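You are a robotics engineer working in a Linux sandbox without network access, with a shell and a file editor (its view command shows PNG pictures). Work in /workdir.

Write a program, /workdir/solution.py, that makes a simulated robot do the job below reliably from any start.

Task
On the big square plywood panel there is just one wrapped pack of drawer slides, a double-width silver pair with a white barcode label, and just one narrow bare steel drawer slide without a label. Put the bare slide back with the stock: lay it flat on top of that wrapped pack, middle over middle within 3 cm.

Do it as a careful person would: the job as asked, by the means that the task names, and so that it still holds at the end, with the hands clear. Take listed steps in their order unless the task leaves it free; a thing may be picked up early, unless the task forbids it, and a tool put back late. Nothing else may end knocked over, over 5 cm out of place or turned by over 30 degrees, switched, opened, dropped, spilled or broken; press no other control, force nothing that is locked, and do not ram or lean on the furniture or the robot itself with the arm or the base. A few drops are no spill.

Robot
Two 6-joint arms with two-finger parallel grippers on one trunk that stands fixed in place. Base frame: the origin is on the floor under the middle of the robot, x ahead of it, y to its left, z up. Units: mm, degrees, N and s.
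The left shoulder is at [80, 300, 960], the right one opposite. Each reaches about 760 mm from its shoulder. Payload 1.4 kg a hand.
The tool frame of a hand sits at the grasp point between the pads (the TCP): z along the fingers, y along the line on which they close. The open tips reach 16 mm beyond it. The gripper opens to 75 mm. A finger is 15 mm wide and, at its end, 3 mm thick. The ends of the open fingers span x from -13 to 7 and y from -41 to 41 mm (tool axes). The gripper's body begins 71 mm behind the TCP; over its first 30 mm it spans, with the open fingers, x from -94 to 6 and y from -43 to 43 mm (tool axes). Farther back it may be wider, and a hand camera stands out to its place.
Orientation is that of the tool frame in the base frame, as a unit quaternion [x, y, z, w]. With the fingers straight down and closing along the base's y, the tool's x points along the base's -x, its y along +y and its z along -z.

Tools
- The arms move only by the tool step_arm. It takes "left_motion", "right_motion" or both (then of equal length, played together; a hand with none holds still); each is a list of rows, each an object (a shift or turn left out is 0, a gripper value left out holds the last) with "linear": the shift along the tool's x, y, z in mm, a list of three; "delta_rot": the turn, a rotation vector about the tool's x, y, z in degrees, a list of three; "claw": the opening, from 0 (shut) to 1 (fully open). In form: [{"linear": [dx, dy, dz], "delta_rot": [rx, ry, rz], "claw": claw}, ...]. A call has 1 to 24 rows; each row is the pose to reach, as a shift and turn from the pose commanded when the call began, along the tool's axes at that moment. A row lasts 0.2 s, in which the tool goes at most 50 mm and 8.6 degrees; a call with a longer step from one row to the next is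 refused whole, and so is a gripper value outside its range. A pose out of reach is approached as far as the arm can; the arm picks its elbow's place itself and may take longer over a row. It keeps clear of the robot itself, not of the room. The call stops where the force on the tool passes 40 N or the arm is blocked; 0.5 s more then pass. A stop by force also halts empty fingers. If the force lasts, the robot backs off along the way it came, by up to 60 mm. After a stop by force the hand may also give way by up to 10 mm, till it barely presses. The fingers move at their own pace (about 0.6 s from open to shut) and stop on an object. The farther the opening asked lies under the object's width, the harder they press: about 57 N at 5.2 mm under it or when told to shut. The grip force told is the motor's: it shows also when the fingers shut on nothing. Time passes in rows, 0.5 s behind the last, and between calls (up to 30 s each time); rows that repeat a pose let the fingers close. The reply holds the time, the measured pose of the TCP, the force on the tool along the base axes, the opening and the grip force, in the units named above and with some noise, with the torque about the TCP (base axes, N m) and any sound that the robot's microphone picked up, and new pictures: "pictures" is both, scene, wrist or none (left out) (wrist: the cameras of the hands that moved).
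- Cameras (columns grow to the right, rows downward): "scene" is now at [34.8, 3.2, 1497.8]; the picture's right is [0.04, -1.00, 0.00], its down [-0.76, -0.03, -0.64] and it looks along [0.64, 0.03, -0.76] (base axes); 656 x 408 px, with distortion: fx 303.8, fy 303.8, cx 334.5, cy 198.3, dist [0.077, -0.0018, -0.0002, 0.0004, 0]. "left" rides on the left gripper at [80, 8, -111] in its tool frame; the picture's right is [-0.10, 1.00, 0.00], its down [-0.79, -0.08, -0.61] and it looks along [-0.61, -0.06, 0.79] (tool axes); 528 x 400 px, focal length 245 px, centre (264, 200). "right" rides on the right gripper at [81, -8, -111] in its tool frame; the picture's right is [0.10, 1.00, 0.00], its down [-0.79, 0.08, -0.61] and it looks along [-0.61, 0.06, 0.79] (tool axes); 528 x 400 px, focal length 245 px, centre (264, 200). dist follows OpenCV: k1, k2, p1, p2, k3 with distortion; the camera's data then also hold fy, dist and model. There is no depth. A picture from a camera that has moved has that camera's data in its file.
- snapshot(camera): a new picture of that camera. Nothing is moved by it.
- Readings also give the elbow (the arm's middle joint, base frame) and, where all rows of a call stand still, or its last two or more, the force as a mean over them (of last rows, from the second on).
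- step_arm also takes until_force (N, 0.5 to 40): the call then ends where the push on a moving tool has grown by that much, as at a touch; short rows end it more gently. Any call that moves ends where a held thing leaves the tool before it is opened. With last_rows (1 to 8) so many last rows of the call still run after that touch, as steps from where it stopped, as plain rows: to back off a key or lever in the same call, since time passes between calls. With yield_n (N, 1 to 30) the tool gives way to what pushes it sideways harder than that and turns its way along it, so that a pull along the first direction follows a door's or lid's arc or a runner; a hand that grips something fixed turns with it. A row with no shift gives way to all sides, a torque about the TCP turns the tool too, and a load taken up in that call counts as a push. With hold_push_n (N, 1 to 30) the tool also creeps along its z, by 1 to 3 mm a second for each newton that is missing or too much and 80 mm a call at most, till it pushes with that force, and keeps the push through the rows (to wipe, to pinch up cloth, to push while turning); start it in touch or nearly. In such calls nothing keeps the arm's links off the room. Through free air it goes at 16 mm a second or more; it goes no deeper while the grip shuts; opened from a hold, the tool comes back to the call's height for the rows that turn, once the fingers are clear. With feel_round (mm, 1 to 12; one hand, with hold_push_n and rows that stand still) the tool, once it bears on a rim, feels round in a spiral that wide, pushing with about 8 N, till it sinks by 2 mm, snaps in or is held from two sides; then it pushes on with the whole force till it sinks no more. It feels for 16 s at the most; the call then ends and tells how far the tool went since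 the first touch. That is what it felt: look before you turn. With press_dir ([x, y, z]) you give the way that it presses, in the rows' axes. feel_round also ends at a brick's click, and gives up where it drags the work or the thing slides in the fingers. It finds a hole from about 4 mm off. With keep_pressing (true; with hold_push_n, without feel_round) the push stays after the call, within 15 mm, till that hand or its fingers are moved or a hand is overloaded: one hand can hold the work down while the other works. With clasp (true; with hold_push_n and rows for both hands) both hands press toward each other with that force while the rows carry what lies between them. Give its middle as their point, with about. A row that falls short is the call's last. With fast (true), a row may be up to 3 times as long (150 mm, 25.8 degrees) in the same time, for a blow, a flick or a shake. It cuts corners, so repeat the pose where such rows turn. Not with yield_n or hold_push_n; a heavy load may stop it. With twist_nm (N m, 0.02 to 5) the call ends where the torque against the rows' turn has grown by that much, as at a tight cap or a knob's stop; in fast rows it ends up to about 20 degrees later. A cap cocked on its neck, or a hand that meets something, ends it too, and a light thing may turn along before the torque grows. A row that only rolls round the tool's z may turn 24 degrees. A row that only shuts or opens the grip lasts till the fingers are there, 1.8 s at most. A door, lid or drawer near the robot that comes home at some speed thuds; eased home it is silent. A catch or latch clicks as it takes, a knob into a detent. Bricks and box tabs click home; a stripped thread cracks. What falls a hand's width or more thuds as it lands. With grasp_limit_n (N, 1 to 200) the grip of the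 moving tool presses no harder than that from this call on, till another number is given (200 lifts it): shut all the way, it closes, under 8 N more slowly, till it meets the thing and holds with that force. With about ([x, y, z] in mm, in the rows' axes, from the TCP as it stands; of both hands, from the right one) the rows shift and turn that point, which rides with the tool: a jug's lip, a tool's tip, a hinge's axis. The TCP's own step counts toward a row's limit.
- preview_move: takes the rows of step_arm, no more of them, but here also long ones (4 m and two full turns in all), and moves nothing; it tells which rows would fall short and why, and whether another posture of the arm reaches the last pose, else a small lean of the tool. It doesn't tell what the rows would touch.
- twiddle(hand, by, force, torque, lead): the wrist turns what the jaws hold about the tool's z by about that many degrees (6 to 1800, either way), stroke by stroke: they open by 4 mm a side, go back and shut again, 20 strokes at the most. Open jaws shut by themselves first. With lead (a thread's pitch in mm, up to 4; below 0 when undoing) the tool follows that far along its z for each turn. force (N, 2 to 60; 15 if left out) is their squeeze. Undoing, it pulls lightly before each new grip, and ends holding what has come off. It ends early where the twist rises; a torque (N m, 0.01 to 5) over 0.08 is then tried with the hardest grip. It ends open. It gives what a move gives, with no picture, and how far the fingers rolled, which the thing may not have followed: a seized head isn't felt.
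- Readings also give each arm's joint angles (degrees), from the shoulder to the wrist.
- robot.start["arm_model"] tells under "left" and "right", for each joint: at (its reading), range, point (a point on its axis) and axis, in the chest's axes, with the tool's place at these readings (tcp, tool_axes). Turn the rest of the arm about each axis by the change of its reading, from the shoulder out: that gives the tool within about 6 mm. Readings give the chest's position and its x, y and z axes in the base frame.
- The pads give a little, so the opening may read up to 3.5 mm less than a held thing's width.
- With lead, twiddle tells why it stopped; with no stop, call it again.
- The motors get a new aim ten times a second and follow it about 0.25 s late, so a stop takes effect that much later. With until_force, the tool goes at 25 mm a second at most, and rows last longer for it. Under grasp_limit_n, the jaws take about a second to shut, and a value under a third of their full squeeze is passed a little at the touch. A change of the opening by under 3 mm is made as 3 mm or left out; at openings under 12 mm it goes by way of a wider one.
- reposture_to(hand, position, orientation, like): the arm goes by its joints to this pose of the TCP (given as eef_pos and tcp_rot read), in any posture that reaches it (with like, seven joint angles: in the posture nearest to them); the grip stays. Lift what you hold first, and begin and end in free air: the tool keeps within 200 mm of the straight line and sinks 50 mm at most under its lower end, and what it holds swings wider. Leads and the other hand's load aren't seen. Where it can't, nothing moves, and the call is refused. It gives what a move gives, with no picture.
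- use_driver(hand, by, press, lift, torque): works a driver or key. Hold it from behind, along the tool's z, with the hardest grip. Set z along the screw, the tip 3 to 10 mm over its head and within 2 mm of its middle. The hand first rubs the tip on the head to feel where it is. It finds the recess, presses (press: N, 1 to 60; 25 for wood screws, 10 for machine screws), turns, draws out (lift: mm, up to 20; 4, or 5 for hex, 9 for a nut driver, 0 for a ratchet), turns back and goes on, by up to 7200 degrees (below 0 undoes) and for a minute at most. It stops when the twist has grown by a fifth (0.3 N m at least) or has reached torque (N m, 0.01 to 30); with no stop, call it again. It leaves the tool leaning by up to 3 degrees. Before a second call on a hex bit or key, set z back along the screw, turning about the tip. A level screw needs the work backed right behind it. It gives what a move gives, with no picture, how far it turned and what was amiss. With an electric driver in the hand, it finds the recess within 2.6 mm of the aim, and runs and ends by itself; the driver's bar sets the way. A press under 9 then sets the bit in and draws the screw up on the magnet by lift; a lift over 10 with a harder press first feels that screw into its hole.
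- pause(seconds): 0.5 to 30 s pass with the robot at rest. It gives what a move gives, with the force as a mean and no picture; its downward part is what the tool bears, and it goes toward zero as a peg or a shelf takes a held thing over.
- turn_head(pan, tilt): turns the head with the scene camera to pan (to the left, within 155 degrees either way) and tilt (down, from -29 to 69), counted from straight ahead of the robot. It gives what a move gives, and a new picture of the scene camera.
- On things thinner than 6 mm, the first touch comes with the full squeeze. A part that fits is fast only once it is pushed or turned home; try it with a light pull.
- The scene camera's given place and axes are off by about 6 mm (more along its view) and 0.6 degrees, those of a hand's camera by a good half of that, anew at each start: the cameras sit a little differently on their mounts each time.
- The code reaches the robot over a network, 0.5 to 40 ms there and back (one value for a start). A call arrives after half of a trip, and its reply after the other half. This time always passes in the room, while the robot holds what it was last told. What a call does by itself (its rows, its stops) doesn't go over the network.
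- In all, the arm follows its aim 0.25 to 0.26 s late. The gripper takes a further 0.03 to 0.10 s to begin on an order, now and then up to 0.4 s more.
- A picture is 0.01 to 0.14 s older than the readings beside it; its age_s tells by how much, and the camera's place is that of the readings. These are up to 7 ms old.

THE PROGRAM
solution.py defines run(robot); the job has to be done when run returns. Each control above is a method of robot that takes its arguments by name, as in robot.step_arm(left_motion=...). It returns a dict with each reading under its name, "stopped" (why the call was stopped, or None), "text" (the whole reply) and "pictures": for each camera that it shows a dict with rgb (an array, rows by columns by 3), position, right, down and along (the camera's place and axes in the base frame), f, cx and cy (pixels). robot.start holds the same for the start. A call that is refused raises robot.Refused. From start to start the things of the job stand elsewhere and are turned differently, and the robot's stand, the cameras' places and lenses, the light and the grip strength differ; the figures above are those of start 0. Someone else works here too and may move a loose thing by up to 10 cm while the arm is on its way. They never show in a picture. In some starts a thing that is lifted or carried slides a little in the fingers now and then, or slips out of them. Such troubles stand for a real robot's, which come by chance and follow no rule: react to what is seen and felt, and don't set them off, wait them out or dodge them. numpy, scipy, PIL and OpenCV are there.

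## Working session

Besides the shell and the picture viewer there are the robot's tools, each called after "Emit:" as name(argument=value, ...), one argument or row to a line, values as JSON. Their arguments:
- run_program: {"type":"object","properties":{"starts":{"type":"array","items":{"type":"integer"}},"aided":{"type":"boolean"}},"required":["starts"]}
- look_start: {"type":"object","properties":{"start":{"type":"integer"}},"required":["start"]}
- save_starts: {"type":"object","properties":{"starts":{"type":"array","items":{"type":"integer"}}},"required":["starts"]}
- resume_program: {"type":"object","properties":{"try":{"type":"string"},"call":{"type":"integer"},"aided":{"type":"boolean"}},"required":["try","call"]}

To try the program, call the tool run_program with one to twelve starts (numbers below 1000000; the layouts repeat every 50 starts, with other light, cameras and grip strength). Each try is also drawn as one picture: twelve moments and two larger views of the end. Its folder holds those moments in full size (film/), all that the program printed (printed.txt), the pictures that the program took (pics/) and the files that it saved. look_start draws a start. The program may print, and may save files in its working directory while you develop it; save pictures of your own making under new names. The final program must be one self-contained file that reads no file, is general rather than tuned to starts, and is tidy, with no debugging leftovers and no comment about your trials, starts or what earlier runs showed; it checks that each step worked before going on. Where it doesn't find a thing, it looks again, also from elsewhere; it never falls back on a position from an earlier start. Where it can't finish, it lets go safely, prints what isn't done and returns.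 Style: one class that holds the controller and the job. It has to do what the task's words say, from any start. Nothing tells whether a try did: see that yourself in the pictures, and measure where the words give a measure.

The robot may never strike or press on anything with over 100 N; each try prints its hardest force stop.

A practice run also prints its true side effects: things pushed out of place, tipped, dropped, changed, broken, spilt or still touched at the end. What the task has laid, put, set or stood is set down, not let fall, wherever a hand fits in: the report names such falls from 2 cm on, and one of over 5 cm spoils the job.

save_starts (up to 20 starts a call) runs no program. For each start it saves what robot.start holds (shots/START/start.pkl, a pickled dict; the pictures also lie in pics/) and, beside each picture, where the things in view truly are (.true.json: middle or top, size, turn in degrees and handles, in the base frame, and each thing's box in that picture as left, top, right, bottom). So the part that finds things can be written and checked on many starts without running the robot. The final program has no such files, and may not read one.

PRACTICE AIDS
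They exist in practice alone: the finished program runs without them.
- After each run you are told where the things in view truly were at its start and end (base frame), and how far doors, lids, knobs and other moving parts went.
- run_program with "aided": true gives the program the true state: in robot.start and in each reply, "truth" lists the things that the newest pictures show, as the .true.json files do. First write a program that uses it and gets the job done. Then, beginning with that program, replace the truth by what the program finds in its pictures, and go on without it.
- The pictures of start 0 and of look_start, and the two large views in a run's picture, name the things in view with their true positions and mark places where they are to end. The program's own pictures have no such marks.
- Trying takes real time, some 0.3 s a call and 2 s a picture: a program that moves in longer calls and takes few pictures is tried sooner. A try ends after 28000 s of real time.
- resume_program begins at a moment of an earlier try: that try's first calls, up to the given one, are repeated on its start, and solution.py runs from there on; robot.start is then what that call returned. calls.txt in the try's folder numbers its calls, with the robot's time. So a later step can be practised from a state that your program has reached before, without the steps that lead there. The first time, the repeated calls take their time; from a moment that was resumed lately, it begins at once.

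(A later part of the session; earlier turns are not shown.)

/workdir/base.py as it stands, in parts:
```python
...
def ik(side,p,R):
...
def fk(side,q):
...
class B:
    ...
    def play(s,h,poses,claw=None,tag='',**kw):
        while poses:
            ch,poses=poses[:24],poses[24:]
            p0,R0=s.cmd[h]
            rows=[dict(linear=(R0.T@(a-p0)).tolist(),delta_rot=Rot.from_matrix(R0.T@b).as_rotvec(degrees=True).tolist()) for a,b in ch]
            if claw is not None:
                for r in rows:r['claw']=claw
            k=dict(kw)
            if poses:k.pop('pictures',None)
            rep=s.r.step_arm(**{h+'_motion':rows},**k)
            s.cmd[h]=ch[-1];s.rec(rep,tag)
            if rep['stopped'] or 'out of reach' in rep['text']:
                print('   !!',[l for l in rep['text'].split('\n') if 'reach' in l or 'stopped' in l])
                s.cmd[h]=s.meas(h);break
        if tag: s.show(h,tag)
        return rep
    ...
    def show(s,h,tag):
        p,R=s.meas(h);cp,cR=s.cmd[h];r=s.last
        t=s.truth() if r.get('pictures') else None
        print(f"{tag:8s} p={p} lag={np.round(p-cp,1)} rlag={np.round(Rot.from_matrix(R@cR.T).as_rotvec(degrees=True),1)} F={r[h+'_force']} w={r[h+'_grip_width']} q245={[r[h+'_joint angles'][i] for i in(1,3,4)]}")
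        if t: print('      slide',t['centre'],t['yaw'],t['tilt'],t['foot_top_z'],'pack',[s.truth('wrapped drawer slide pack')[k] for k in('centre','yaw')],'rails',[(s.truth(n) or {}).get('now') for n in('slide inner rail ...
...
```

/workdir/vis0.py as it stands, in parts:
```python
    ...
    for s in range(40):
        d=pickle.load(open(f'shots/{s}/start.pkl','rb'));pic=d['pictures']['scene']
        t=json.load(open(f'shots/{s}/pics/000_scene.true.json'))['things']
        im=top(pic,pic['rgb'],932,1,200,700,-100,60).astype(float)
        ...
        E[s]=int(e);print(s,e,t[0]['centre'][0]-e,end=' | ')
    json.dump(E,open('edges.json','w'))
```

Emit:
run_program(
  starts=[14],
  aided=true,
)

```text
start 14: the program ran to its end; ended at 82 s after 43 calls; force stops 0; side effects: none; picture: runs/008_start14/film.png
truly, at the start (base frame, mm): drawer slide middle [375.0, 135.0, 938.0], turned 90.0 degrees; wrapped drawer slide pack middle [611.0, 164.0, 939.0], turned 81.0 degrees; slide middle rail middle [375.0, 135.0, 936.0], slid to -0.0 (shut 0.0, open 240.0); slide inner rail middle [375.0, 130.0, 942.0], slid to -0.0 (shut 0.0, open 240.0)
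truly, at the end (base frame, mm): drawer slide middle [330.0, 152.0, 938.0], turned 102.0 degrees; wrapped drawer slide pack middle [611.0, 164.0, 939.0], turned 81.0 degrees; slide inner rail middle [331.0, 148.0, 942.0], slid to 0.0 (shut 0.0, open 240.0); slide middle rail middle [330.0, 152.0, 936.0], slid to 0.0 (shut 0.0, open 240.0)
truly, parts that move: slide middle rail slides from 0 (shut) to 240 (open) mm: -0 at the start, -0 to 0.1 on the way, 0 at the end; slide inner rail slides from 0 (shut) to 240 (open) mm: -0 at the start, -0 to 0.1 on the way, 0 at the end
, 993.0] pack [[611.0, 164.0, 939.0], 81.0] rails [0.0, 0.0]
grip     p=[370.7 150.1 948.2] lag=[ 2.2 -0.9  7.2] rlag=[-0.1 -0.9 -0.3] F=[1.2, -0.9, 4.2] w=44.9 q245=[11.4, 98.4, 60.5]
      slide [369.0, 136.0, 938.0] 93.0 0 [932.0, 945.0] pack [[611.0, 164.0, 939.0], 81.0] rails [0.0, 0.0]
   !! ['stopped in row 8 (left hand): the held thing left the tool; the commanded pose is now the measured one']
lift15   p=[368.5 151.3 998.6] lag=[0. 0. 0.] rlag=[0. 0. 0.] F=[-0.5, 0.0, 0.1] w=0.0 q245=[11.8, 86.4, 73.2]
      slide [358.0, 141.0, 938.0] 94.0 0 [932.0, 945.0] pack [[611.0, 164.0, 939.0], 81.0] rails [0.0, 0.0]
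grip     p=[360.2 125.4 948. ] lag=[ 2.2 -0.6  7. ] rlag=[-0.8 -1.1 -0.5] F=[2.7, -0.1, 4.4] w=44.9 q245=[10.8, 99.3, 58.0]
      slide [357.0, 140.0, 938.0] 95.0 0 [932.0, 945.0] pack [[611.0, 164.0, 939.0], 81.0] rails [0.0, 0.0]
lift-15  p=[353.4 129.4 991. ] lag=[ -4.6   3.4 -13. ] rlag=[ 0.8  2.1 -0.3] F=[-2.9, 1.9, -7.8] w=44.9 q245=[11.9, 87.9, 71.5]
      slide [349.0, 144.0, 980.0] 96.0 3 [969.0, 991.0] pack [[611.0, 164.0, 939.0], 81.0] rails [0.0, 0.0]
grip     p=[347.5 172.7 948. ] lag=[ 1.6 -0.1  7. ] rlag=[-0.2 -1.  -0.5] F=[0.4, -0.7, 4.6] w=45.0 q245=[4.4, 106.4, 58.7]
      slide [348.0, 143.0, 938.0] 96.0 0 [932.0, 945.0] pack [[611.0, 164.0, 939.0], 81.0] rails [0.0, 0.0]
lift30   p=[339.1 177.7 991.4] lag=[ -6.8   4.9 -12.6] rlag=[ 1.5  2.4 -0.3] F=[-3.2, 0.9, -8.9] w=44.9 q245=[5.5, 95.2, 72.7]
      slide [339.0, 148.0, 980.0] 97.0 4 [963.0, 997.0] pack [[611.0, 164.0, 939.0], 81.0] rails [0.0, 0.0]
grip     p=[350.3 114.8 948.4] lag=[ 3.1 -0.5  7.4] rlag=[-0.8 -0.9 -0.8] F=[0.8, -0.3, 4.9] w=45.0 q245=[9.3, 101.1, 55.8]
      slide [343.0, 145.0, 938.0] 98.0 0 [932.0, 945.0] pack [[611.0, 164.0, 939.0], 81.0] rails [0.0, 0.0]
lift-30  p=[344.3 117.9 992.4] lag=[ -2.9   2.6 -11.6] rlag=[ 0.7  1.6 -0.5] F=[-3.5, 2.5, -7.8] w=44.9 q245=[10.4, 89.6, 69.2]
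      slide [335.0, 149.0, 980.0] 100.0 3 [964.0, 996.0] pack [[611.0, 164.0, 939.0], 81.0] rails [-0.0, -0.0]
grip     p=[328.5 194.9 947.6] lag=[ 2.3 -0.4  6.6] rlag=[-0.  -0.9 -0.4] F=[1.9, 0.6, 5.7] w=45.0 q245=[-1.3, 112.4, 58.1]
      slide [334.0, 151.0, 938.0] 100.0 0 [932.0, 945.0] pack [[611.0, 164.0, 939.0], 81.0] rails [0.0, 0.0]
lift45   p=[318.7 202.8 991.2] lag=[ -7.5   7.5 -12.8] rlag=[2.4 2.8 0.1] F=[-3.2, 0.5, -7.3] w=44.5 q245=[-0.3, 101.2, 72.6]
      slide [324.0, 159.0, 972.0] 102.0 8 [932.0, 1012.0] pack [[611.0, 164.0, 939.0], 81.0] rails [0.0, 0.0]
```

```bash
cd /workdir; D=$(ls -d runs/*_start14 | tail -1); head -c 900 $D/printed.txt; python3 - <<E
import pickle,cv2,numpy as np
L=pickle.load(open('$D/log.pkl','rb'))
ims=[(t,r['pictures']['left']['rgb'][:,130:400,::-1].copy()) for t,r,c in L if 'left' in r.get('pictures',{})]
for t,i in ims: cv2.putText(i,t,(5,15),0,0.6,(0,255,0),2)
cv2.imwrite('pics/a.png',np.vstack([np.hstack([i for t,i in ims[k::2]]) for k in(0,1)]))
E
```

```text
grip     p=[375.9 136.6 948. ] lag=[0.9 1.6 7. ] rlag=[-0.1 -0.8 -0.2] F=[-0.7, 0.5, 3.9] w=44.9 q245=[13.9, 95.3, 61.3]
      slide [374.0, 134.0, 938.0] 91.0 0 [932.0, 945.0] pack [[611.0, 164.0, 939.0], 81.0] rails [0.0, 0.0]
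lift0    p=[370.9 139.6 991.7] lag=[ -4.1   4.6 -12.3] rlag=[ 1.4  2.1 -0. ] F=[-4.2, 2.3, -8.7] w=44.9 q245=[15.7, 83.0, 75.1]
      slide [368.0, 137.0, 981.0] 92.0 3 [969.0, 993.0] pack [[611.0, 164.0, 939.0], 81.0] rails [0.0, 0.0]
grip     p=[370.7 150.1 948.2] lag=[ 2.2 -0.9  7.2] rlag=[-0.1 -0.9 -0.3] F=[1.2, -0.9, 4.2] w=44.9 q245=[11.4, 98.4, 60.5]
      slide [369.0, 136.0, 938.0] 93.0 0 [932.0, 945.0] pack [[611.0, 164.0, 939.0], 81.0] rails [0.0, 0.0]
   !! ['stopped in row 8 (left hand): the held thing left the tool; the commanded pose is now the measured one']
lift15   p=[368.5 151.3 998.6] lag=[0. 0. 0.] rlag=[0. 0. 0.] F=[-0.5, 0.0, 0.1] w=0.0 q24
```

View /workdir/pics/a.png

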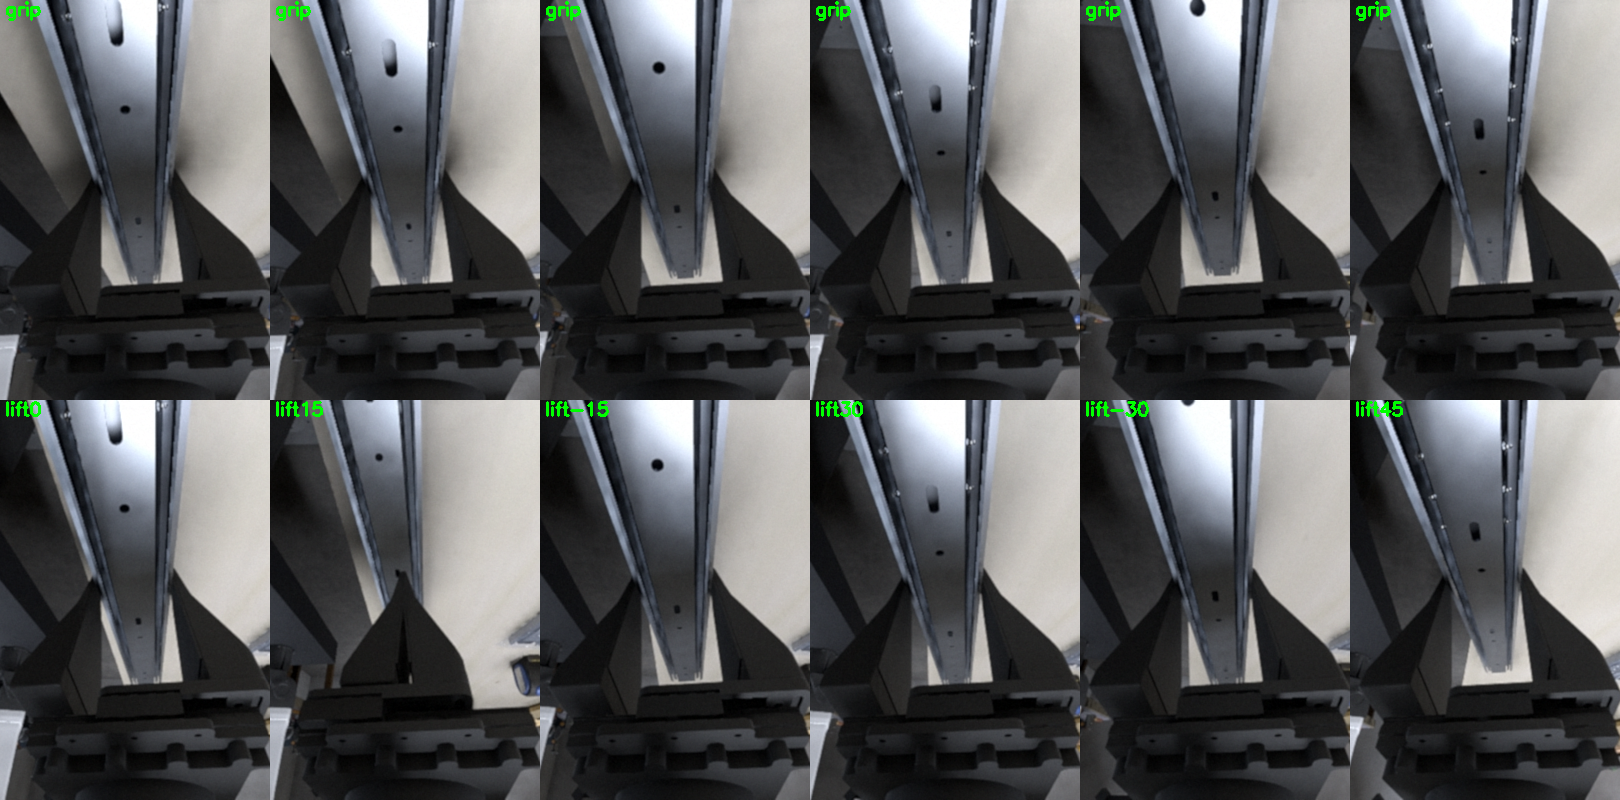

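```bash
cd /workdir; python3 - <<'E'
from base import *
rows=[]
for f in('runs/007_start14','runs/008_start14'):
  for tag,rep,cmd in pickle.load(open(f+'/log.pkl','rb'))[1:]:
    p=np.array(rep['left_eef_pos']);R=Rot.from_quat(rep['left_tcp_rot']).as_matrix()
    q=ik(1,p,R)[0];qc=ik(1,*cmd['left'])[0]
    J=[]
    for i in range(6):
        d=q.copy();d[i]+=.01;p2,R2=fk(1,d)
        J.append(np.r_[(p2-p)/1000,Rot.from_matrix(R2@R.T).as_rotvec()]/np.radians(.01))
    J=np.array(J)
    rows.append((tag,np.radians(q-qc),J@np.r_[rep['left_force'],rep['left_torque']],-J[:,2]))
dq=np.array([r[1] for r in rows]);tau=np.array([r[2] for r in rows])
for i in range(6):
    k=(dq[:,i]@tau[:,i])/(dq[:,i]@dq[:,i]);print(i,round(k,1),'resid',np.std(tau[:,i]-k*dq[:,i]).round(2),'std',tau[:,i].std().round(2))
for r in rows:
    if r[0].startswith('lift'): print(r[0],np.degrees(r[1]).round(1),r[2].round(2),r[3].round(3))
E
```

```text
0 62.0 resid 0.27 std 0.37
1 84.6 resid 1.03 std 1.71
2 94.0 resid 0.8 std 2.08
3 0.3 resid 0.82 std 0.82
4 9.3 resid 0.15 std 0.19
5 6.1 resid 0.13 std 0.14
lift60 [ 0.2  0.6  1.9 -0.1  0.7 -0. ] [0.09 2.52 3.13 1.09 0.09 0.19] [-0.     0.305  0.241 -0.011 -0.016 -0.002]
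lift110 [-0.1  0.4  1.9 -0.3  0.4 -0.1] [-0.4   1.75  2.63  1.08 -0.1   0.13] [ 0.     0.289  0.243 -0.009 -0.015 -0.001]
lift170 [-0.2  0.3  1.4  0.   0.3 -0.5] [-0.52  1.96  2.73  0.9  -0.13  0.04] [-0.     0.275  0.245 -0.007 -0.016 -0.001]
lift0 [ 0.2  0.8  1.6  0.1  0.3 -0.3] [0.02 2.67 3.27 1.2  0.15 0.14] [ 0.     0.33   0.259  0.007  0.013 -0.002]
lift15 [-0.2  0.   1.2 -1.   0.4 -0. ] [-0.07 -0.03  0.09  0.13 -0.    0.02] [0.    0.322 0.268 0.017 0.013 0.   ]
lift-15 [ 0.3  0.6  2.  -0.3 -0.4 -0.6] [0.06 2.29 2.75 0.85 0.06 0.1 ] [ 0.     0.319  0.264  0.013  0.014 -0.002]
lift30 [ 0.1  0.7  2.   0.3  0.4 -0.5] [-0.18  2.45  3.1   0.9   0.13  0.08] [-0.     0.284  0.259  0.007  0.012 -0.002]
lift-30 [ 0.3  0.7  1.7 -0.4 -0.4 -0.8] [0.05 2.15 2.9  1.01 0.04 0.08] [-0.     0.317  0.27   0.018  0.013 -0.001]
lift45 [ 0.1  1.   1.7  0.8  1.4 -0.2] [-0.19  1.86  2.71  0.91  0.16  0.12] [ 0.     0.256  0.257  0.005  0.009 -0.002]
```

```bash
cd /workdir; mkdir -p src; cat > src/core.py <<'E'
"""Lay the bare drawer slide on top of the wrapped pack, middle over middle."""
import cv2
import numpy as np
from scipy.spatial.transform import Rotation

# The work (mm).
PANEL_Z = 932.0
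SLIDE_LENGTH, SLIDE_WIDTH, SLIDE_HEIGHT = 500.0, 45.0, 13.0
PACK_LENGTH, PACK_WIDTH, PACK_HEIGHT = 505.0, 93.0, 15.0
PACK_TOP = PANEL_Z + PACK_HEIGHT
SLIDE_WEIGHT = 5.4

# The arms (mm). Model joints: azimuth, shoulder, elbow, wrist pitch, wrist swing, roll.
SIDES = {"left": 1, "right": -1}
SHOULDER_OFFSET, UPPER_ARM, FOREARM, WRIST, HAND, TCP_OFFSET = 20.0, 264.0, 252.3, 73.8, 167.3, 44.3
JOINT_LOW = np.array([-140.0, -80.0, 10.0, -95.0, -84.0, -115.0])
JOINT_HIGH = np.array([140.0, 110.0, 155.0, 99.0, 84.0, 115.0])
JOINT_STIFFNESS = np.array([80.0, 80.0, 80.0, 10.0, 10.0, 10.0])
PARK_JOINTS = np.array([62.0, -8.0, 80.0, 80.0, 0.0, 30.0])
# Outer corners of the gripper's body and of its camera, in the tool frame.
HAND_HULL = np.array([[x, y, -71.0] for x in (-94, 6) for y in (-46, 46)]
                     + [[102.0, y, -100.0] for y in (-28, 28)])
CARRY_Z = PACK_TOP + 32.0
HOVER = 42.0


class Retry(Exception):
    """A step did not work out; the job looks at the scene afresh."""


class SlideStacker:
    """Controller and job.

    A bar pose is (x, y, z, heading, roll, pitch): the slide's middle as it would lie flat, the
    height of its lowest long edge, and its turns. Roll tips it about that edge. A grip is
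    (hand, lean, offset): the fingers close across the slide, leaning along it.
    """

    def __init__(self, robot):
        self.robot = robot
        self.reply = robot.start
        self.aim = {hand: self.tool_reading(hand) for hand in SIDES}
        self.load = 0.0
        self.pack = None
        self.slide = None
        self.edge = None
        self.obstacles = np.zeros((0, 2))

    # ------------------------------------------------------------------ geometry

    @staticmethod
    def unit(heading):
        angle = np.radians(heading)
        return np.stack([np.cos(angle), np.sin(angle)], -1)

    @staticmethod
    def wrap(angle, period=360.0):
        return (angle + period / 2) % period - period / 2

    @staticmethod
    def turn(axes, *angles):
        angles = np.stack(np.broadcast_arrays(*angles), -1)
        matrices = Rotation.from_euler(axes, angles.reshape(-1, len(axes)), degrees=True).as_matrix()
        return matrices.reshape(angles.shape[:-1] + (3, 3))

    @staticmethod
    def stack(*columns):
        return np.stack(np.broadcast_arrays(*columns), -1).astype(float)

    @staticmethod
    def arm_root(hand):
        return np.array([60.0, 300.0 * SIDES[hand], 960.0])

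    def joints(self, hand, position, axes):
        """Inverse kinematics; gives the joints and the span from shoulder to wrist."""
        x, y, z = axes[..., 0], axes[..., 1], axes[..., 2]
        wrist = position - HAND * z - TCP_OFFSET * x - self.arm_root(hand)
        azimuth = np.arctan2(wrist[..., 1], wrist[..., 0])
        out = self.stack(np.cos(azimuth), np.sin(azimuth), 0)
        pitch = np.arctan2((z * out).sum(-1), z[..., 2]) % (2 * np.pi)
        reach = np.hypot(wrist[..., 0], wrist[..., 1]) - SHOULDER_OFFSET - WRIST * np.sin(pitch)
        rise = wrist[..., 2] - WRIST * np.cos(pitch)
        span = np.hypot(reach, rise)
        elbow = np.arccos(np.clip((span ** 2 - UPPER_ARM ** 2 - FOREARM ** 2) / (2 * UPPER_ARM * FOREARM),
                                  -1, np.cos(np.radians(JOINT_LOW[2] + 2))))
        shoulder = np.arctan2(reach, rise) - np.arctan2(FOREARM * np.sin(elbow), UPPER_ARM + FOREARM * np.cos(elbow))
        swing = np.arcsin(np.clip(z[..., 1] * out[..., 0] - z[..., 0] * out[..., 1], -1, 1))
        swing_axis = out * np.cos(pitch)[..., None] - self.stack(0, 0, np.sin(pitch))
        roll = np.arctan2((y * swing_axis).sum(-1), (x * swing_axis).sum(-1))
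        return np.degrees(self.stack(azimuth, shoulder, elbow, pitch - shoulder - elbow, swing, roll)), span

    def forward(self, hand, joints):
        azimuth, shoulder, elbow, bend, swing, roll = np.radians(joints)
        out = np.array([np.cos(azimuth), np.sin(azimuth), 0.0])

        def link(angle):
            return out * np.sin(angle) + [0.0, 0.0, np.cos(angle)]

        pitch = shoulder + elbow + bend
        wrist = (self.arm_root(hand) + SHOULDER_OFFSET * out + UPPER_ARM * link(shoulder)
                 + FOREARM * link(shoulder + elbow) + WRIST * link(pitch))
        z = link(pitch) * np.cos(swing) + np.array([-out[1], out[0], 0.0]) * np.sin(swing)
        swing_axis = link(pitch + np.pi / 2)
        x = swing_axis * np.cos(roll) - np.cross(z, swing_axis) * np.sin(roll)
        return wrist + HAND * z + TCP_OFFSET * x, np.stack([x, np.cross(z, x), z], 1)

    def strain(self, hand, position, axes):
        """0 for an easy pose, 1 at the limit of the arm."""
        joints, span = self.joints(hand, position, axes)
        parts = [(span - 488) / 24, (joints[..., 3] - 85) / 12, (np.abs(joints[..., 5]) - 102) / 10,
                 (np.abs(joints[..., 4]) - 60) / 15, (joints[..., 2] - 135) / 15]
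        return np.maximum(np.max(parts, 0), 0)

    def seat(self, lean, offset):
        """Place of the TCP in the slide's axes, from the middle of its underside."""
        cos, sin = np.cos(np.radians(lean)), np.sin(np.radians(lean))
        return self.stack(offset - 3 * cos - 11 * sin, 0, 16 * cos + np.maximum(7 * sin, -13 * sin))

    def underside(self, bar):
        """Axes of the slide, and the way from the point of a bar pose to the middle of its underside."""
        axes = self.turn("ZYX", bar[..., 3], bar[..., 5], bar[..., 4])
        flat = self.turn("Z", bar[..., 3])
        return axes, np.sign(bar[..., 4:5]) * SLIDE_WIDTH / 2 * (axes[..., 1] - flat[..., 1])

    def tool_pose(self, grip, bar):
        _, lean, offset = grip
        axes, shift = self.underside(bar)
        position = bar[..., :3] + shift + (axes @ self.seat(lean, offset)[..., None])[..., 0]
        return position, axes @ self.turn("Y", 180.0 - lean)

    def bar_strain(self, grip, bar):
        return self.strain(grip[0], *self.tool_pose(grip, bar))

    def hand_bottom(self, grip, bar):
        position, axes = self.tool_pose(grip, bar)
        return position[..., 2] + (axes[..., 2, :] @ HAND_HULL.T).min(-1)

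    def gap(self, bar, points, length=SLIDE_LENGTH, width=SLIDE_WIDTH):
        """Distance from a bar's outline to the nearest of the points."""
        if not len(points):
            return np.full(bar.shape[:-1], np.inf)
        away = points - bar[..., None, :2]
        along = np.abs((away * self.unit(bar[..., None, 3])).sum(-1)) - length / 2
        across = np.abs((away * self.unit(bar[..., None, 3] + 90)).sum(-1)) - width / 2
        return np.hypot(np.maximum(along, 0), np.maximum(across, 0)).min(-1)

    def outline(self, bar, length, width):
        grid = self.stack(np.linspace(-length / 2, length / 2, 21)[:, None], [-width / 2, 0, width / 2])
        return bar[:2] + grid.reshape(-1, 2) @ np.array([self.unit(bar[3]), self.unit(bar[3] + 90)])

    def inside_edge(self, point):
        """How far a point lies behind the panel's front edge."""
        return point[..., 0] - self.edge[0] - self.edge[1] * point[..., 1]

    # ------------------------------------------------------------------ motion

    def tool_reading(self, hand):
        return (np.array(self.reply[hand + "_eef_pos"], float),
                Rotation.from_quat(self.reply[hand + "_tcp_rot"]).as_matrix())

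    def bar_reading(self, grip, near):
        position, axes = self.tool_reading(grip[0])
        heading, pitch, roll = Rotation.from_matrix(axes @ self.turn("Y", grip[1] - 180.0)).as_euler("ZYX", degrees=True)
        bar = np.array([0, 0, 0, near[3] + self.wrap(heading - near[3]), roll, pitch])
        bar[:3] = position - self.tool_pose(grip, bar)[0]
        return bar

    def motor_aim(self, hand, position, axes, load):
        """The command, within the joints' ranges, under which the soft arm bears a load at this pose."""
        joints = np.clip(self.joints(hand, position, axes)[0], JOINT_LOW, JOINT_HIGH)
        height = self.forward(hand, joints)[0][2]
        levers = np.array([self.forward(hand, joints + step)[0][2] - height for step in 0.01 * np.eye(6)])
        sag = np.degrees(load * levers / 1000 / np.radians(0.01) / JOINT_STIFFNESS)
        return self.forward(hand, np.clip(joints + sag, JOINT_LOW, JOINT_HIGH))

    def play(self, hand, poses, step=30.0, claw=None, pictures=None, rest=0):
        """Run the tool through poses, at most step mm a row."""
        rows, last = [], self.aim[hand]
        for position, axes in poses:
            turn = Rotation.from_matrix(last[1].T @ axes).as_rotvec(degrees=True)
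            count = int(max(np.linalg.norm(position - last[0]) / step, np.linalg.norm(turn) / min(step / 4, 7.5))) + 1
            rows += [(last[0] + (position - last[0]) * part,
                      last[1] @ Rotation.from_rotvec(turn * part, degrees=True).as_matrix())
                     for part in np.arange(1, count + 1) / count]
            last = (position, axes)
        rows += [last] * rest
        for first in range(0, len(rows), 24):
            origin, frame = self.aim[hand]
            chunk = rows[first:first + 24]
            motion = [{"linear": (frame.T @ (position - origin)).tolist(),
                       "delta_rot": Rotation.from_matrix(frame.T @ axes).as_rotvec(degrees=True).tolist(),
                       **({} if claw is None else {"claw": claw})} for position, axes in chunk]
            wanted = {"pictures": pictures} if pictures and first + 24 >= len(rows) else {}
            self.reply = self.robot.step_arm(**{hand + "_motion": motion}, **wanted)
            self.aim[hand] = chunk[-1]
            if self.reply["stopped"] or "out of reach" in self.reply["text"]:
                self.aim[hand] = self.tool_reading(hand)
            if self.reply["stopped"]:
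                raise Retry(self.reply["stopped"])

    def transit(self, hand, joints, **options):
        """Move the empty hand by its joints, high over the panel."""
        start = self.joints(hand, *self.aim[hand])[0]
        count = int(np.abs(joints - start).sum() / 9) + 2
        floor = min(self.aim[hand][0][2], self.forward(hand, joints)[0][2])
        poses = []
        for part in np.arange(1, count + 1) / count:
            position, axes = self.forward(hand, start + (joints - start) * part)
            if part < 1:
                position[2] = max(position[2], min(floor + 300 * min(part, 1 - part), PANEL_Z + 125))
            poses.append(self.motor_aim(hand, position, axes, 0.0))
        self.play(hand, poses, step=45.0, **options)

    def park(self, hand):
        position, axes = self.aim[hand]
        if position[2] < PANEL_Z + 40:
            self.play(hand, [self.motor_aim(hand, position + [0, 0, rise], axes, 0.0)
                             for rise in np.linspace(0, PANEL_Z + 70 - position[2], 5)[1:]])
        side = SIDES[hand]
        joints = PARK_JOINTS * [side, 1, 1, 1, side, side]
        if np.linalg.norm(self.forward(hand, joints)[0] - self.aim[hand][0]) > 5:
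            self.transit(hand, joints)

    def move(self, grip, bars, load=0.0, step=12.0, **options):
        """Take the hand through bar poses, while the load that it makes up for goes over to load."""
        bars = np.atleast_2d(bars)
        loads = np.linspace(self.load, load, min(len(bars), 3) + 1)[1:]
        poses = [self.motor_aim(grip[0], *self.tool_pose(grip, bar), loads[min(index, len(loads) - 1)])
                 for index, bar in enumerate(bars)]
        self.load = load
        self.play(grip[0], poses, step=step, **options)

    def settle(self, grip, bar, load=0.0, **options):
        """Go to a bar pose and take out the error that the readings show; gives the trim used."""
        self.move(grip, bar, load)
        trim = np.clip(bar - self.bar_reading(grip, bar), [-15, -15, -15, -4, -4, -4], [15, 15, 15, 4, 4, 4])
        self.move(grip, bar + trim, load, **options)
        return trim

    def touch_down(self, grip, bar, **options):
        """Lower the hand till it lags behind its command, so that it rests lightly on what is below."""
        bar = bar.copy()
        self.move(grip, bar + [0, 0, 8, 0, 0, 0], self.load, step=8.0)
        bar[2] -= 6
        give = 4 + 0.012 * np.linalg.norm(bar[:2] - self.arm_root(grip[0])[:2])
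        for _ in range(5):
            self.move(grip, bar, -1.0, step=6.0)
            lag = self.bar_reading(grip, bar)[2] - bar[2]
            if lag > give:
                bar[2] += lag - give
                self.move(grip, bar, -1.0, step=6.0, **options)
                return bar
            bar[2] -= max(give - lag + 2, 7)
        raise Retry("nothing was felt under the hand")

    def set_fingers(self, hand, opening, **options):
        self.play(hand, [self.aim[hand]], claw=opening / 75.0, **options)

    def holding(self, hand):
        return abs(self.reply[hand + "_grip_width"] - SLIDE_WIDTH) < 3.5

    # ------------------------------------------------------------------ planning

    def grasp_options(self, grip, spots, heading):
        """Cost and roll of the best way to take a slide that lies at each of the spots."""
        rolls = np.array([0, -4, 4, -8, 8])
        bars = self.stack(spots[:, None, 0], spots[:, None, 1], PANEL_Z, heading, rolls, 0)
        strain = self.bar_strain(grip, bars)
        above = np.min([self.bar_strain(grip, bars + [0, 0, HOVER, 0, extra, 0]) for extra in (-14, 0, 14)], 0)
        cost = 25 * strain ** 2 + 8 * above ** 2 + 0.25 * rolls ** 2 + 0.004 * grip[1] ** 2
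        cost[(strain > 1) | (above > 1.2)] = np.inf
        return cost.min(1), rolls[cost.argmin(1)]

    def laying_option(self, grip, heading):
        """Cost and bar pose of the best way to lay the slide on the pack: in line, and little tipped."""
        skew, roll, short = np.meshgrid([0, -4, 4, -15, 15, -30, 30, -50, 50, -70, 70, 90],
                                        np.arange(-68, 69, 2), [0, 6, 12], indexing="ij")
        final = heading + self.wrap(self.pack[3] + skew - heading, 180)
        toward = self.arm_root(grip[0])[:2] - self.pack[:2]
        spot = self.pack[:2] + short[..., None] * toward / np.linalg.norm(toward)
        bars = self.stack(spot[..., 0], spot[..., 1], PACK_TOP, final, roll, 0)
        strain = self.bar_strain(grip, bars)
        cost = (0.7 * np.abs(roll) + 1.2 * np.maximum(np.abs(roll) - 50, 0) + 4 * np.abs(skew)
                + 2.5 * short + 30 * strain ** 2)
        cost[(strain > 1) | (self.hand_bottom(grip, bars) < PACK_TOP + 6)] = np.inf
        best = np.unravel_index(cost.argmin(), cost.shape)
        return cost[best], bars[best]

    def grips(self, offsets=(0,)):
        for hand in SIDES:
            for heading in self.slide[3] + np.array([0, 180]):
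                for lean in range(-30, 36, 5):
                    for offset in offsets:
                        yield (hand, lean, offset), self.wrap(heading)

    def free_spots(self):
        """Places on the panel to which the slide can be moved straight, without turning it."""
        along, across = np.meshgrid(np.arange(-340, 341, 20), [0, -20, -40, -70, 15], indexing="ij")
        heading = self.slide[3]
        inward = self.unit(heading + 90) * np.sign(self.unit(heading + 90)[0])
        moves = along.reshape(-1, 1) * self.unit(heading) + across.reshape(-1, 1) * inward
        ways = self.slide[:2] + moves[:, None] * np.linspace(0.2, 1, 5)[:, None]
        bars = self.stack(ways[..., 0], ways[..., 1], 0, heading, 0, 0)
        things = np.vstack([self.obstacles, self.outline(self.pack, PACK_LENGTH + 40, PACK_WIDTH + 8)])
        free = self.gap(bars, things).min(1) >= min(25, self.gap(self.slide, things) - 1)
        free &= self.inside_edge(ways[:, -1]) >= min(45, self.inside_edge(self.slide) - 3)
        free &= np.linalg.norm(moves, axis=1) > 25
        effort = 0.03 * np.abs(along) + 0.1 * np.abs(across)
        return ways[free, -1], effort.ravel()[free]

    def plan(self):
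        """The next thing to do: lay the slide on the pack, or first shift it to where that is easier."""
        spots, effort = self.free_spots()
        spots = np.vstack([self.slide[:2], spots])
        worth = np.full(len(spots), np.inf)
        best = (np.inf, None)
        for grip, heading in self.grips():
            laying, goal = self.laying_option(grip, heading)
            if np.isfinite(laying):
                taking, rolls = self.grasp_options(grip, spots, heading)
                worth = np.minimum(worth, taking + laying)
                if taking[0] + laying < best[0]:
                    start = self.stack(*spots[0], PANEL_Z, heading, rolls[0], 0)
                    best = (taking[0] + laying, ("lay", grip, start, goal))
        worth[1:] += effort + 22
        useful = np.flatnonzero(worth < best[0])
        if len(useful):
            useful = np.r_[0, useful[useful > 0]]
            for grip, heading in self.grips((0, -60, 60, -110, 110, -160, 160, -195, 195, -225, 225)):
                if np.isinf(self.grasp_options(grip, spots[:1], heading)[0][0]):
                    continue
                taking, rolls = self.grasp_options(grip, spots[useful], heading)
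                cost = worth[useful] + 0.5 * (taking + taking[0]) + 0.02 * abs(grip[2])
                pick = 1 + cost[1:].argmin()
                if cost[pick] < best[0]:
                    start, goal = (self.stack(*spots[useful[i]], PANEL_Z, heading, rolls[i], 0) for i in (0, pick))
                    best = (cost[pick], ("shift", grip, start, goal))
        return best

    def tipped(self, grip, bars):
        """The way through bars with the least roll that keeps it in reach; the first and last roll stay."""
        rolls = np.arange(-70, 71, 2.0)
        grid = np.repeat(bars[:, None], len(rolls), 1)
        grid[..., 4] = rolls
        strain = self.bar_strain(grip, grid)
        cost = 60 * strain ** 2 + 0.05 * np.abs(rolls)
        bend = 0.1 * (rolls[:, None] - rolls) ** 2
        total, choices = 0.1 * (rolls - bars[0, 4]) ** 2, []
        for row in cost[1:]:
            options = total + row + bend
            choices.append((total + bend).argmin(1))
            total = (total + bend).min(1) + row
        index = [np.abs(rolls - bars[-1, 4]).argmin()]
        for choice in reversed(choices):
            index.insert(0, choice[index[0]])
        way = bars.copy()
        way[1:-1, 4] = rolls[index[1:-1]]
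        return way, strain[np.arange(len(bars)), index].max()

    def route(self, grip, start, goal):
        """Bar poses that lift the slide and carry it over the goal, clear of what stands about."""
        robot_parts = np.array([[150.0, y] for y in range(-400, 401, 50)])
        things = np.vstack([self.obstacles, robot_parts])
        lifted, above = start.copy(), goal.copy()
        lifted[2] = above[2] = CARRY_Z
        along = self.unit(start[3]) * ((goal - start)[:2] @ self.unit(start[3]))
        best = (np.inf, None)
        for shift in ((goal - start)[:2] / 2, along, (goal - start)[:2] - along):
            for turned in (0.5, 0.0, 1.0):
                via = lifted + self.stack(*shift, 0, turned * (goal - start)[3], 0, 0)
                corners = np.array([start, lifted, via, above])
                length = np.r_[0, np.cumsum(np.linalg.norm(np.diff(corners, axis=0) * [1, 1, 2, 4, 0, 0], axis=1) + 1)]
                marks = np.unique(np.r_[np.arange(0, length[-1] - 5, 17.0), length[-1]])
                way, strain = self.tipped(grip, np.array([np.interp(marks, length, column) for column in corners.T]).T)
                cost = (5 * max(70 - self.gap(way, things).min(), 0) + 200 * max(strain - 1, 0)
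                        + 0.05 * length[-1] + 0.1 * np.abs(way[:, 4]).mean())
                if cost < best[0]:
                    best = (cost, way)
        return best[1]

    def hover(self, grip, bar, height):
        """The pose that high over a bar pose, rolled as far as the arm needs."""
        bars = bar + self.stack(0, 0, height, 0, np.arange(-16, 17, 2), 0)
        return bars[(self.bar_strain(grip, bars) ** 2 + 0.04 * np.abs(bars[:, 4] - bar[4])).argmin()]
E
sed -i '/options = total + row + bend/d' src/core.py
cat > src/plantest.py <<'E'
import sys,json,pickle,time;sys.path.insert(0,'src')
from core import *
E=json.load(open('edges.json'));E.update({'2':512,'25':515,'27':322,'36':315,'1':320,'9':320,'33':320,'37':520})
class R: pass
for s in map(int,sys.argv[1:]) if len(sys.argv)>1 else range(40):
    r=R();r.start=pickle.load(open(f'shots/{s}/start.pkl','rb'));j=SlideStacker(r)
    t=json.load(open(f'shots/{s}/pics/000_scene.true.json'))['things']
    j.slide=np.array([*t[0]['centre'][:2],932,t[0]['yaw'],0,0]);j.pack=np.array([*t[1]['centre'][:2],932,t[1]['yaw'],0,0]);j.edge=(E[str(s)],0)
    t0=time.time();out=f'{s:2d} S{j.slide[:2]} P{j.pack[[0,1,3]]}'
    for k in range(3):
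        c,p=j.plan()
        if p is None: out+=' NONE';break
        out+=f' | {c:.0f} {p[0]} {p[1]} h{p[2][3]:.0f} r{p[2][4]:.0f} ->{p[3][[0,1,3,4]].round()}'
        if p[0]=='lay':
            w=j.route(*p[1:]);out+=f' n{len(w)} st{j.bar_strain(p[1],w).max():.1f}';break
        j.slide[:2]=p[3][:2]
    print(out.replace('. ',' ').replace('  ',' '),f'{time.time()-t0:.1f}s')
E
python3 src/plantest.py
```

```text
 0 S[ 555 -196.] P[662 108 -88.] | 67 lay ('right', -25, 0) h-90 r8 ->[662 108 -88 50.] n26 st1.1 1.5s
 1 S[ 452 -190.] P[600 26 86.] | 26 lay ('right', 35, 0) h90 r0 ->[600 26 86 -30.] n22 st0.7 0.7s
 2 S[540 -64.] P[756 86 -99.] | 113 shift ('right', -25, 195) h-90 r8 ->[540 116 -90  4.] | 66 lay ('left', 35, 0) h-90 r4 ->[756 86 -99 58.] n20 st0.7 1.6s
 3 S[ 526 -129.] P[763 -21 -80.] | 75 lay ('right', 30, 0) h90 r-4 ->[763 -21 100 -66.] n22 st0.5 0.5s
 4 S[ 359 -280.] P[591 -62 96.] | 18 lay ('right', -15, 0) h-90 r0 ->[591 -62 -84 24.] n26 st0.7 0.5s
 5 S[ 417 -205.] P[654 179 109.] | 49 shift ('right', 10, 0) h90 r0 ->[ 417 -105  90  0.] | 23 lay ('left', 35, 0) h-90 r0 ->[654 179 -71 26.] n29 st0.6 2.2s
 6 S[ 421 -123.] P[562 -71 -85.] | 13 lay ('right', -20, 0) h-90 r0 ->[562 -71 -85 16.] n16 st0.7 0.6s
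 7 S[467 -38.] P[648 205 95.] | 26 lay ('left', 35, 0) h-90 r0 ->[648 205 -85 28.] n25 st0.6 0.6s
 8 S[ 390 -105.] P[637 220 -86.] | 22 lay ('left', 30, 0) h-90 r0 ->[637 220 -86 26.] n31 st0.8 0.5s
 9 S[ 430 -215.] P[588 -4 -81.] | 21 lay ('right', -15, 0) h-90 r0 ->[588 -4 -81 28.] n23 st0.7 0.6s
10 S[ 370 -248.] P[529 77 97.] | 22 lay ('right', 35, 0) h90 r0 ->[529 77 97 -24.] n28 st0.7 0.5s
11 S[ 357 -219.] P[522 184 -85.] | 32 shift ('right', 0, 0) h90 r0 ->[ 357 -159  90  0.] | 8 lay ('left', 35, 0) h-90 r0 ->[522 184 -85  4.] n29 st0.8 1.6s
12 S[ 528 -111.] P[ 770 136 -124.] | 138 shift ('left', -15, 195) h90 r-4 ->[528 129 90 -8.] | 87 lay ('left', 15, 0) h-90 r8 ->[ 770 136 -124  66.] n23 st0.6 1.4s
13 S[ 366 -206.] P[572 84 103.] | 27 lay ('right', -30, 0) h-90 r0 ->[572 84 -77 32.] n28 st0.7 0.5s
14 S[375 135.] P[611 164 81.] | 19 lay ('left', 10, 0) h-90 r0 ->[611 164 -99 26.] n21 st0.7 0.5s
15 S[ 404 -227.] P[554 116 90.] | 29 lay ('right', 35, 0) h90 r0 ->[554 116 90 -34.] n29 st0.7 0.6s
16 S[587 -55.] P[805 80 75.] | 209 shift ('left', -30, 195) h90 r-8 ->[547 85 90 -8.] | 134 lay ('left', 25, 0) h-90 r8 ->[ 805  80 -105  68.] n22 st1.3 1.3s
17 S[599 -84.] P[ 736  82 -101.] NONE 1.0s
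18 S[422 -39.] P[564 -2 91.] | 20 lay ('left', 35, 0) h-90 r0 ->[564 -2 -89 20.] n16 st0.8 0.6s
19 S[ 368 -138.] P[581 52 -77.] | 16 lay ('left', 35, 0) h-90 r0 ->[581 52 -77 16.] n24 st0.8 0.5s
20 S[ 428 -127.] P[656 191 -72.] | 33 lay ('left', 35, 0) h-90 r4 ->[656 191 -72 26.] n30 st0.6 0.6s
21 S[ 406 -135.] P[575 276 -93.] | 23 lay ('left', 35, 0) h-90 r4 ->[575 276 -93 20.] n33 st0.7 0.6s
22 S[ 366 -124.] P[627 158 114.] | 18 lay ('left', 35, 0) h-90 r0 ->[627 158 -66 18.] n30 st0.8 0.5s
23 S[ 381 -161.] P[553 96 -92.] | 18 lay ('left', 35, 0) h-90 r4 ->[553 96 -92 12.] n25 st0.8 0.5s
24 S[417 -85.] P[612 129 77.] | 25 lay ('left', 35, 0) h-90 r0 ->[ 612 129 -103  28.] n24 st0.8 0.6s
25 S[544 -39.] P[812 102 -92.] | 151 shift ('left', -25, 110) h90 r-4 ->[544 121 90 -8.] | 107 lay ('left', 30, 0) h-90 r8 ->[812 102 -92 68.] n23 st1.1 1.5s
26 S[ 387 -209.] P[561 -39 78.] | 14 lay ('right', 35, 0) h90 r0 ->[561 -39 78 -12.] n21 st0.9 0.6s
27 S[ 397 -188.] P[576 -6 -86.] | 21 lay ('right', -30, 0) h-90 r0 ->[576 -6 -86 18.] n22 st0.9 0.6s
28 S[ 397 -298.] P[548 18 -90.] | 22 lay ('right', 20, 0) h90 r0 ->[548 18 90 -28.] n28 st0.7 0.6s
29 S[ 500 -105.] P[719 -13 84.] | 43 lay ('right', -25, 0) h-90 r0 ->[719 -13 -96 50.] n21 st0.8 0.5s
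30 S[504 -74.] P[710 118 114.] | 69 shift ('right', -20, 160) h-90 r4 ->[504 66 -90  0.] | 35 lay ('left', 35, 0) h-90 r0 ->[710 118 -66 42.] n21 st0.6 1.6s
31 S[ 460 -151.] P[585 88 -82.] | 31 lay ('right', 35, 0) h90 r0 ->[585 88 98 -36.] n23 st0.7 0.6s
32 S[444 -64.] P[663 176 -95.] | 30 lay ('left', 35, 0) h-90 r0 ->[663 176 -95 34.] n26 st0.8 0.7s
33 S[437 -77.] P[593 -1 99.] | 23 lay ('left', 35, 0) h-90 r0 ->[593 -1 -81 26.] n17 st0.6 0.7s
34 S[ 369 -204.] P[515 198  2.] | 36 lay ('right', 35, 0) h90 r0 ->[515 198  2 44.] n39 st0.5 0.5s
35 S[ 356 -105.] P[657 191 75.] | 28 lay ('left', 25, 0) h-90 r0 ->[ 657 191 -105  36.] n32 st0.7 0.5s
36 S[ 344 -140.] P[ 620  81 -108.] | 27 lay ('left', 30, 0) h-90 r0 ->[ 620  81 -108  32.] n28 st0.8 0.5s
37 S[ 586 -141.] P[809 101 77.] NONE 0.9s
38 S[ 414 -236.] P[636 125 -82.] | 41 lay ('right', -25, 0) h-90 r0 ->[636 125 -82 50.] n32 st0.7 0.6s
39 S[ 375 -136.] P[592 86 -93.] | 20 lay ('left', 35, 0) h-90 r0 ->[592 86 -93 22.] n25 st0.6 0.5s
```

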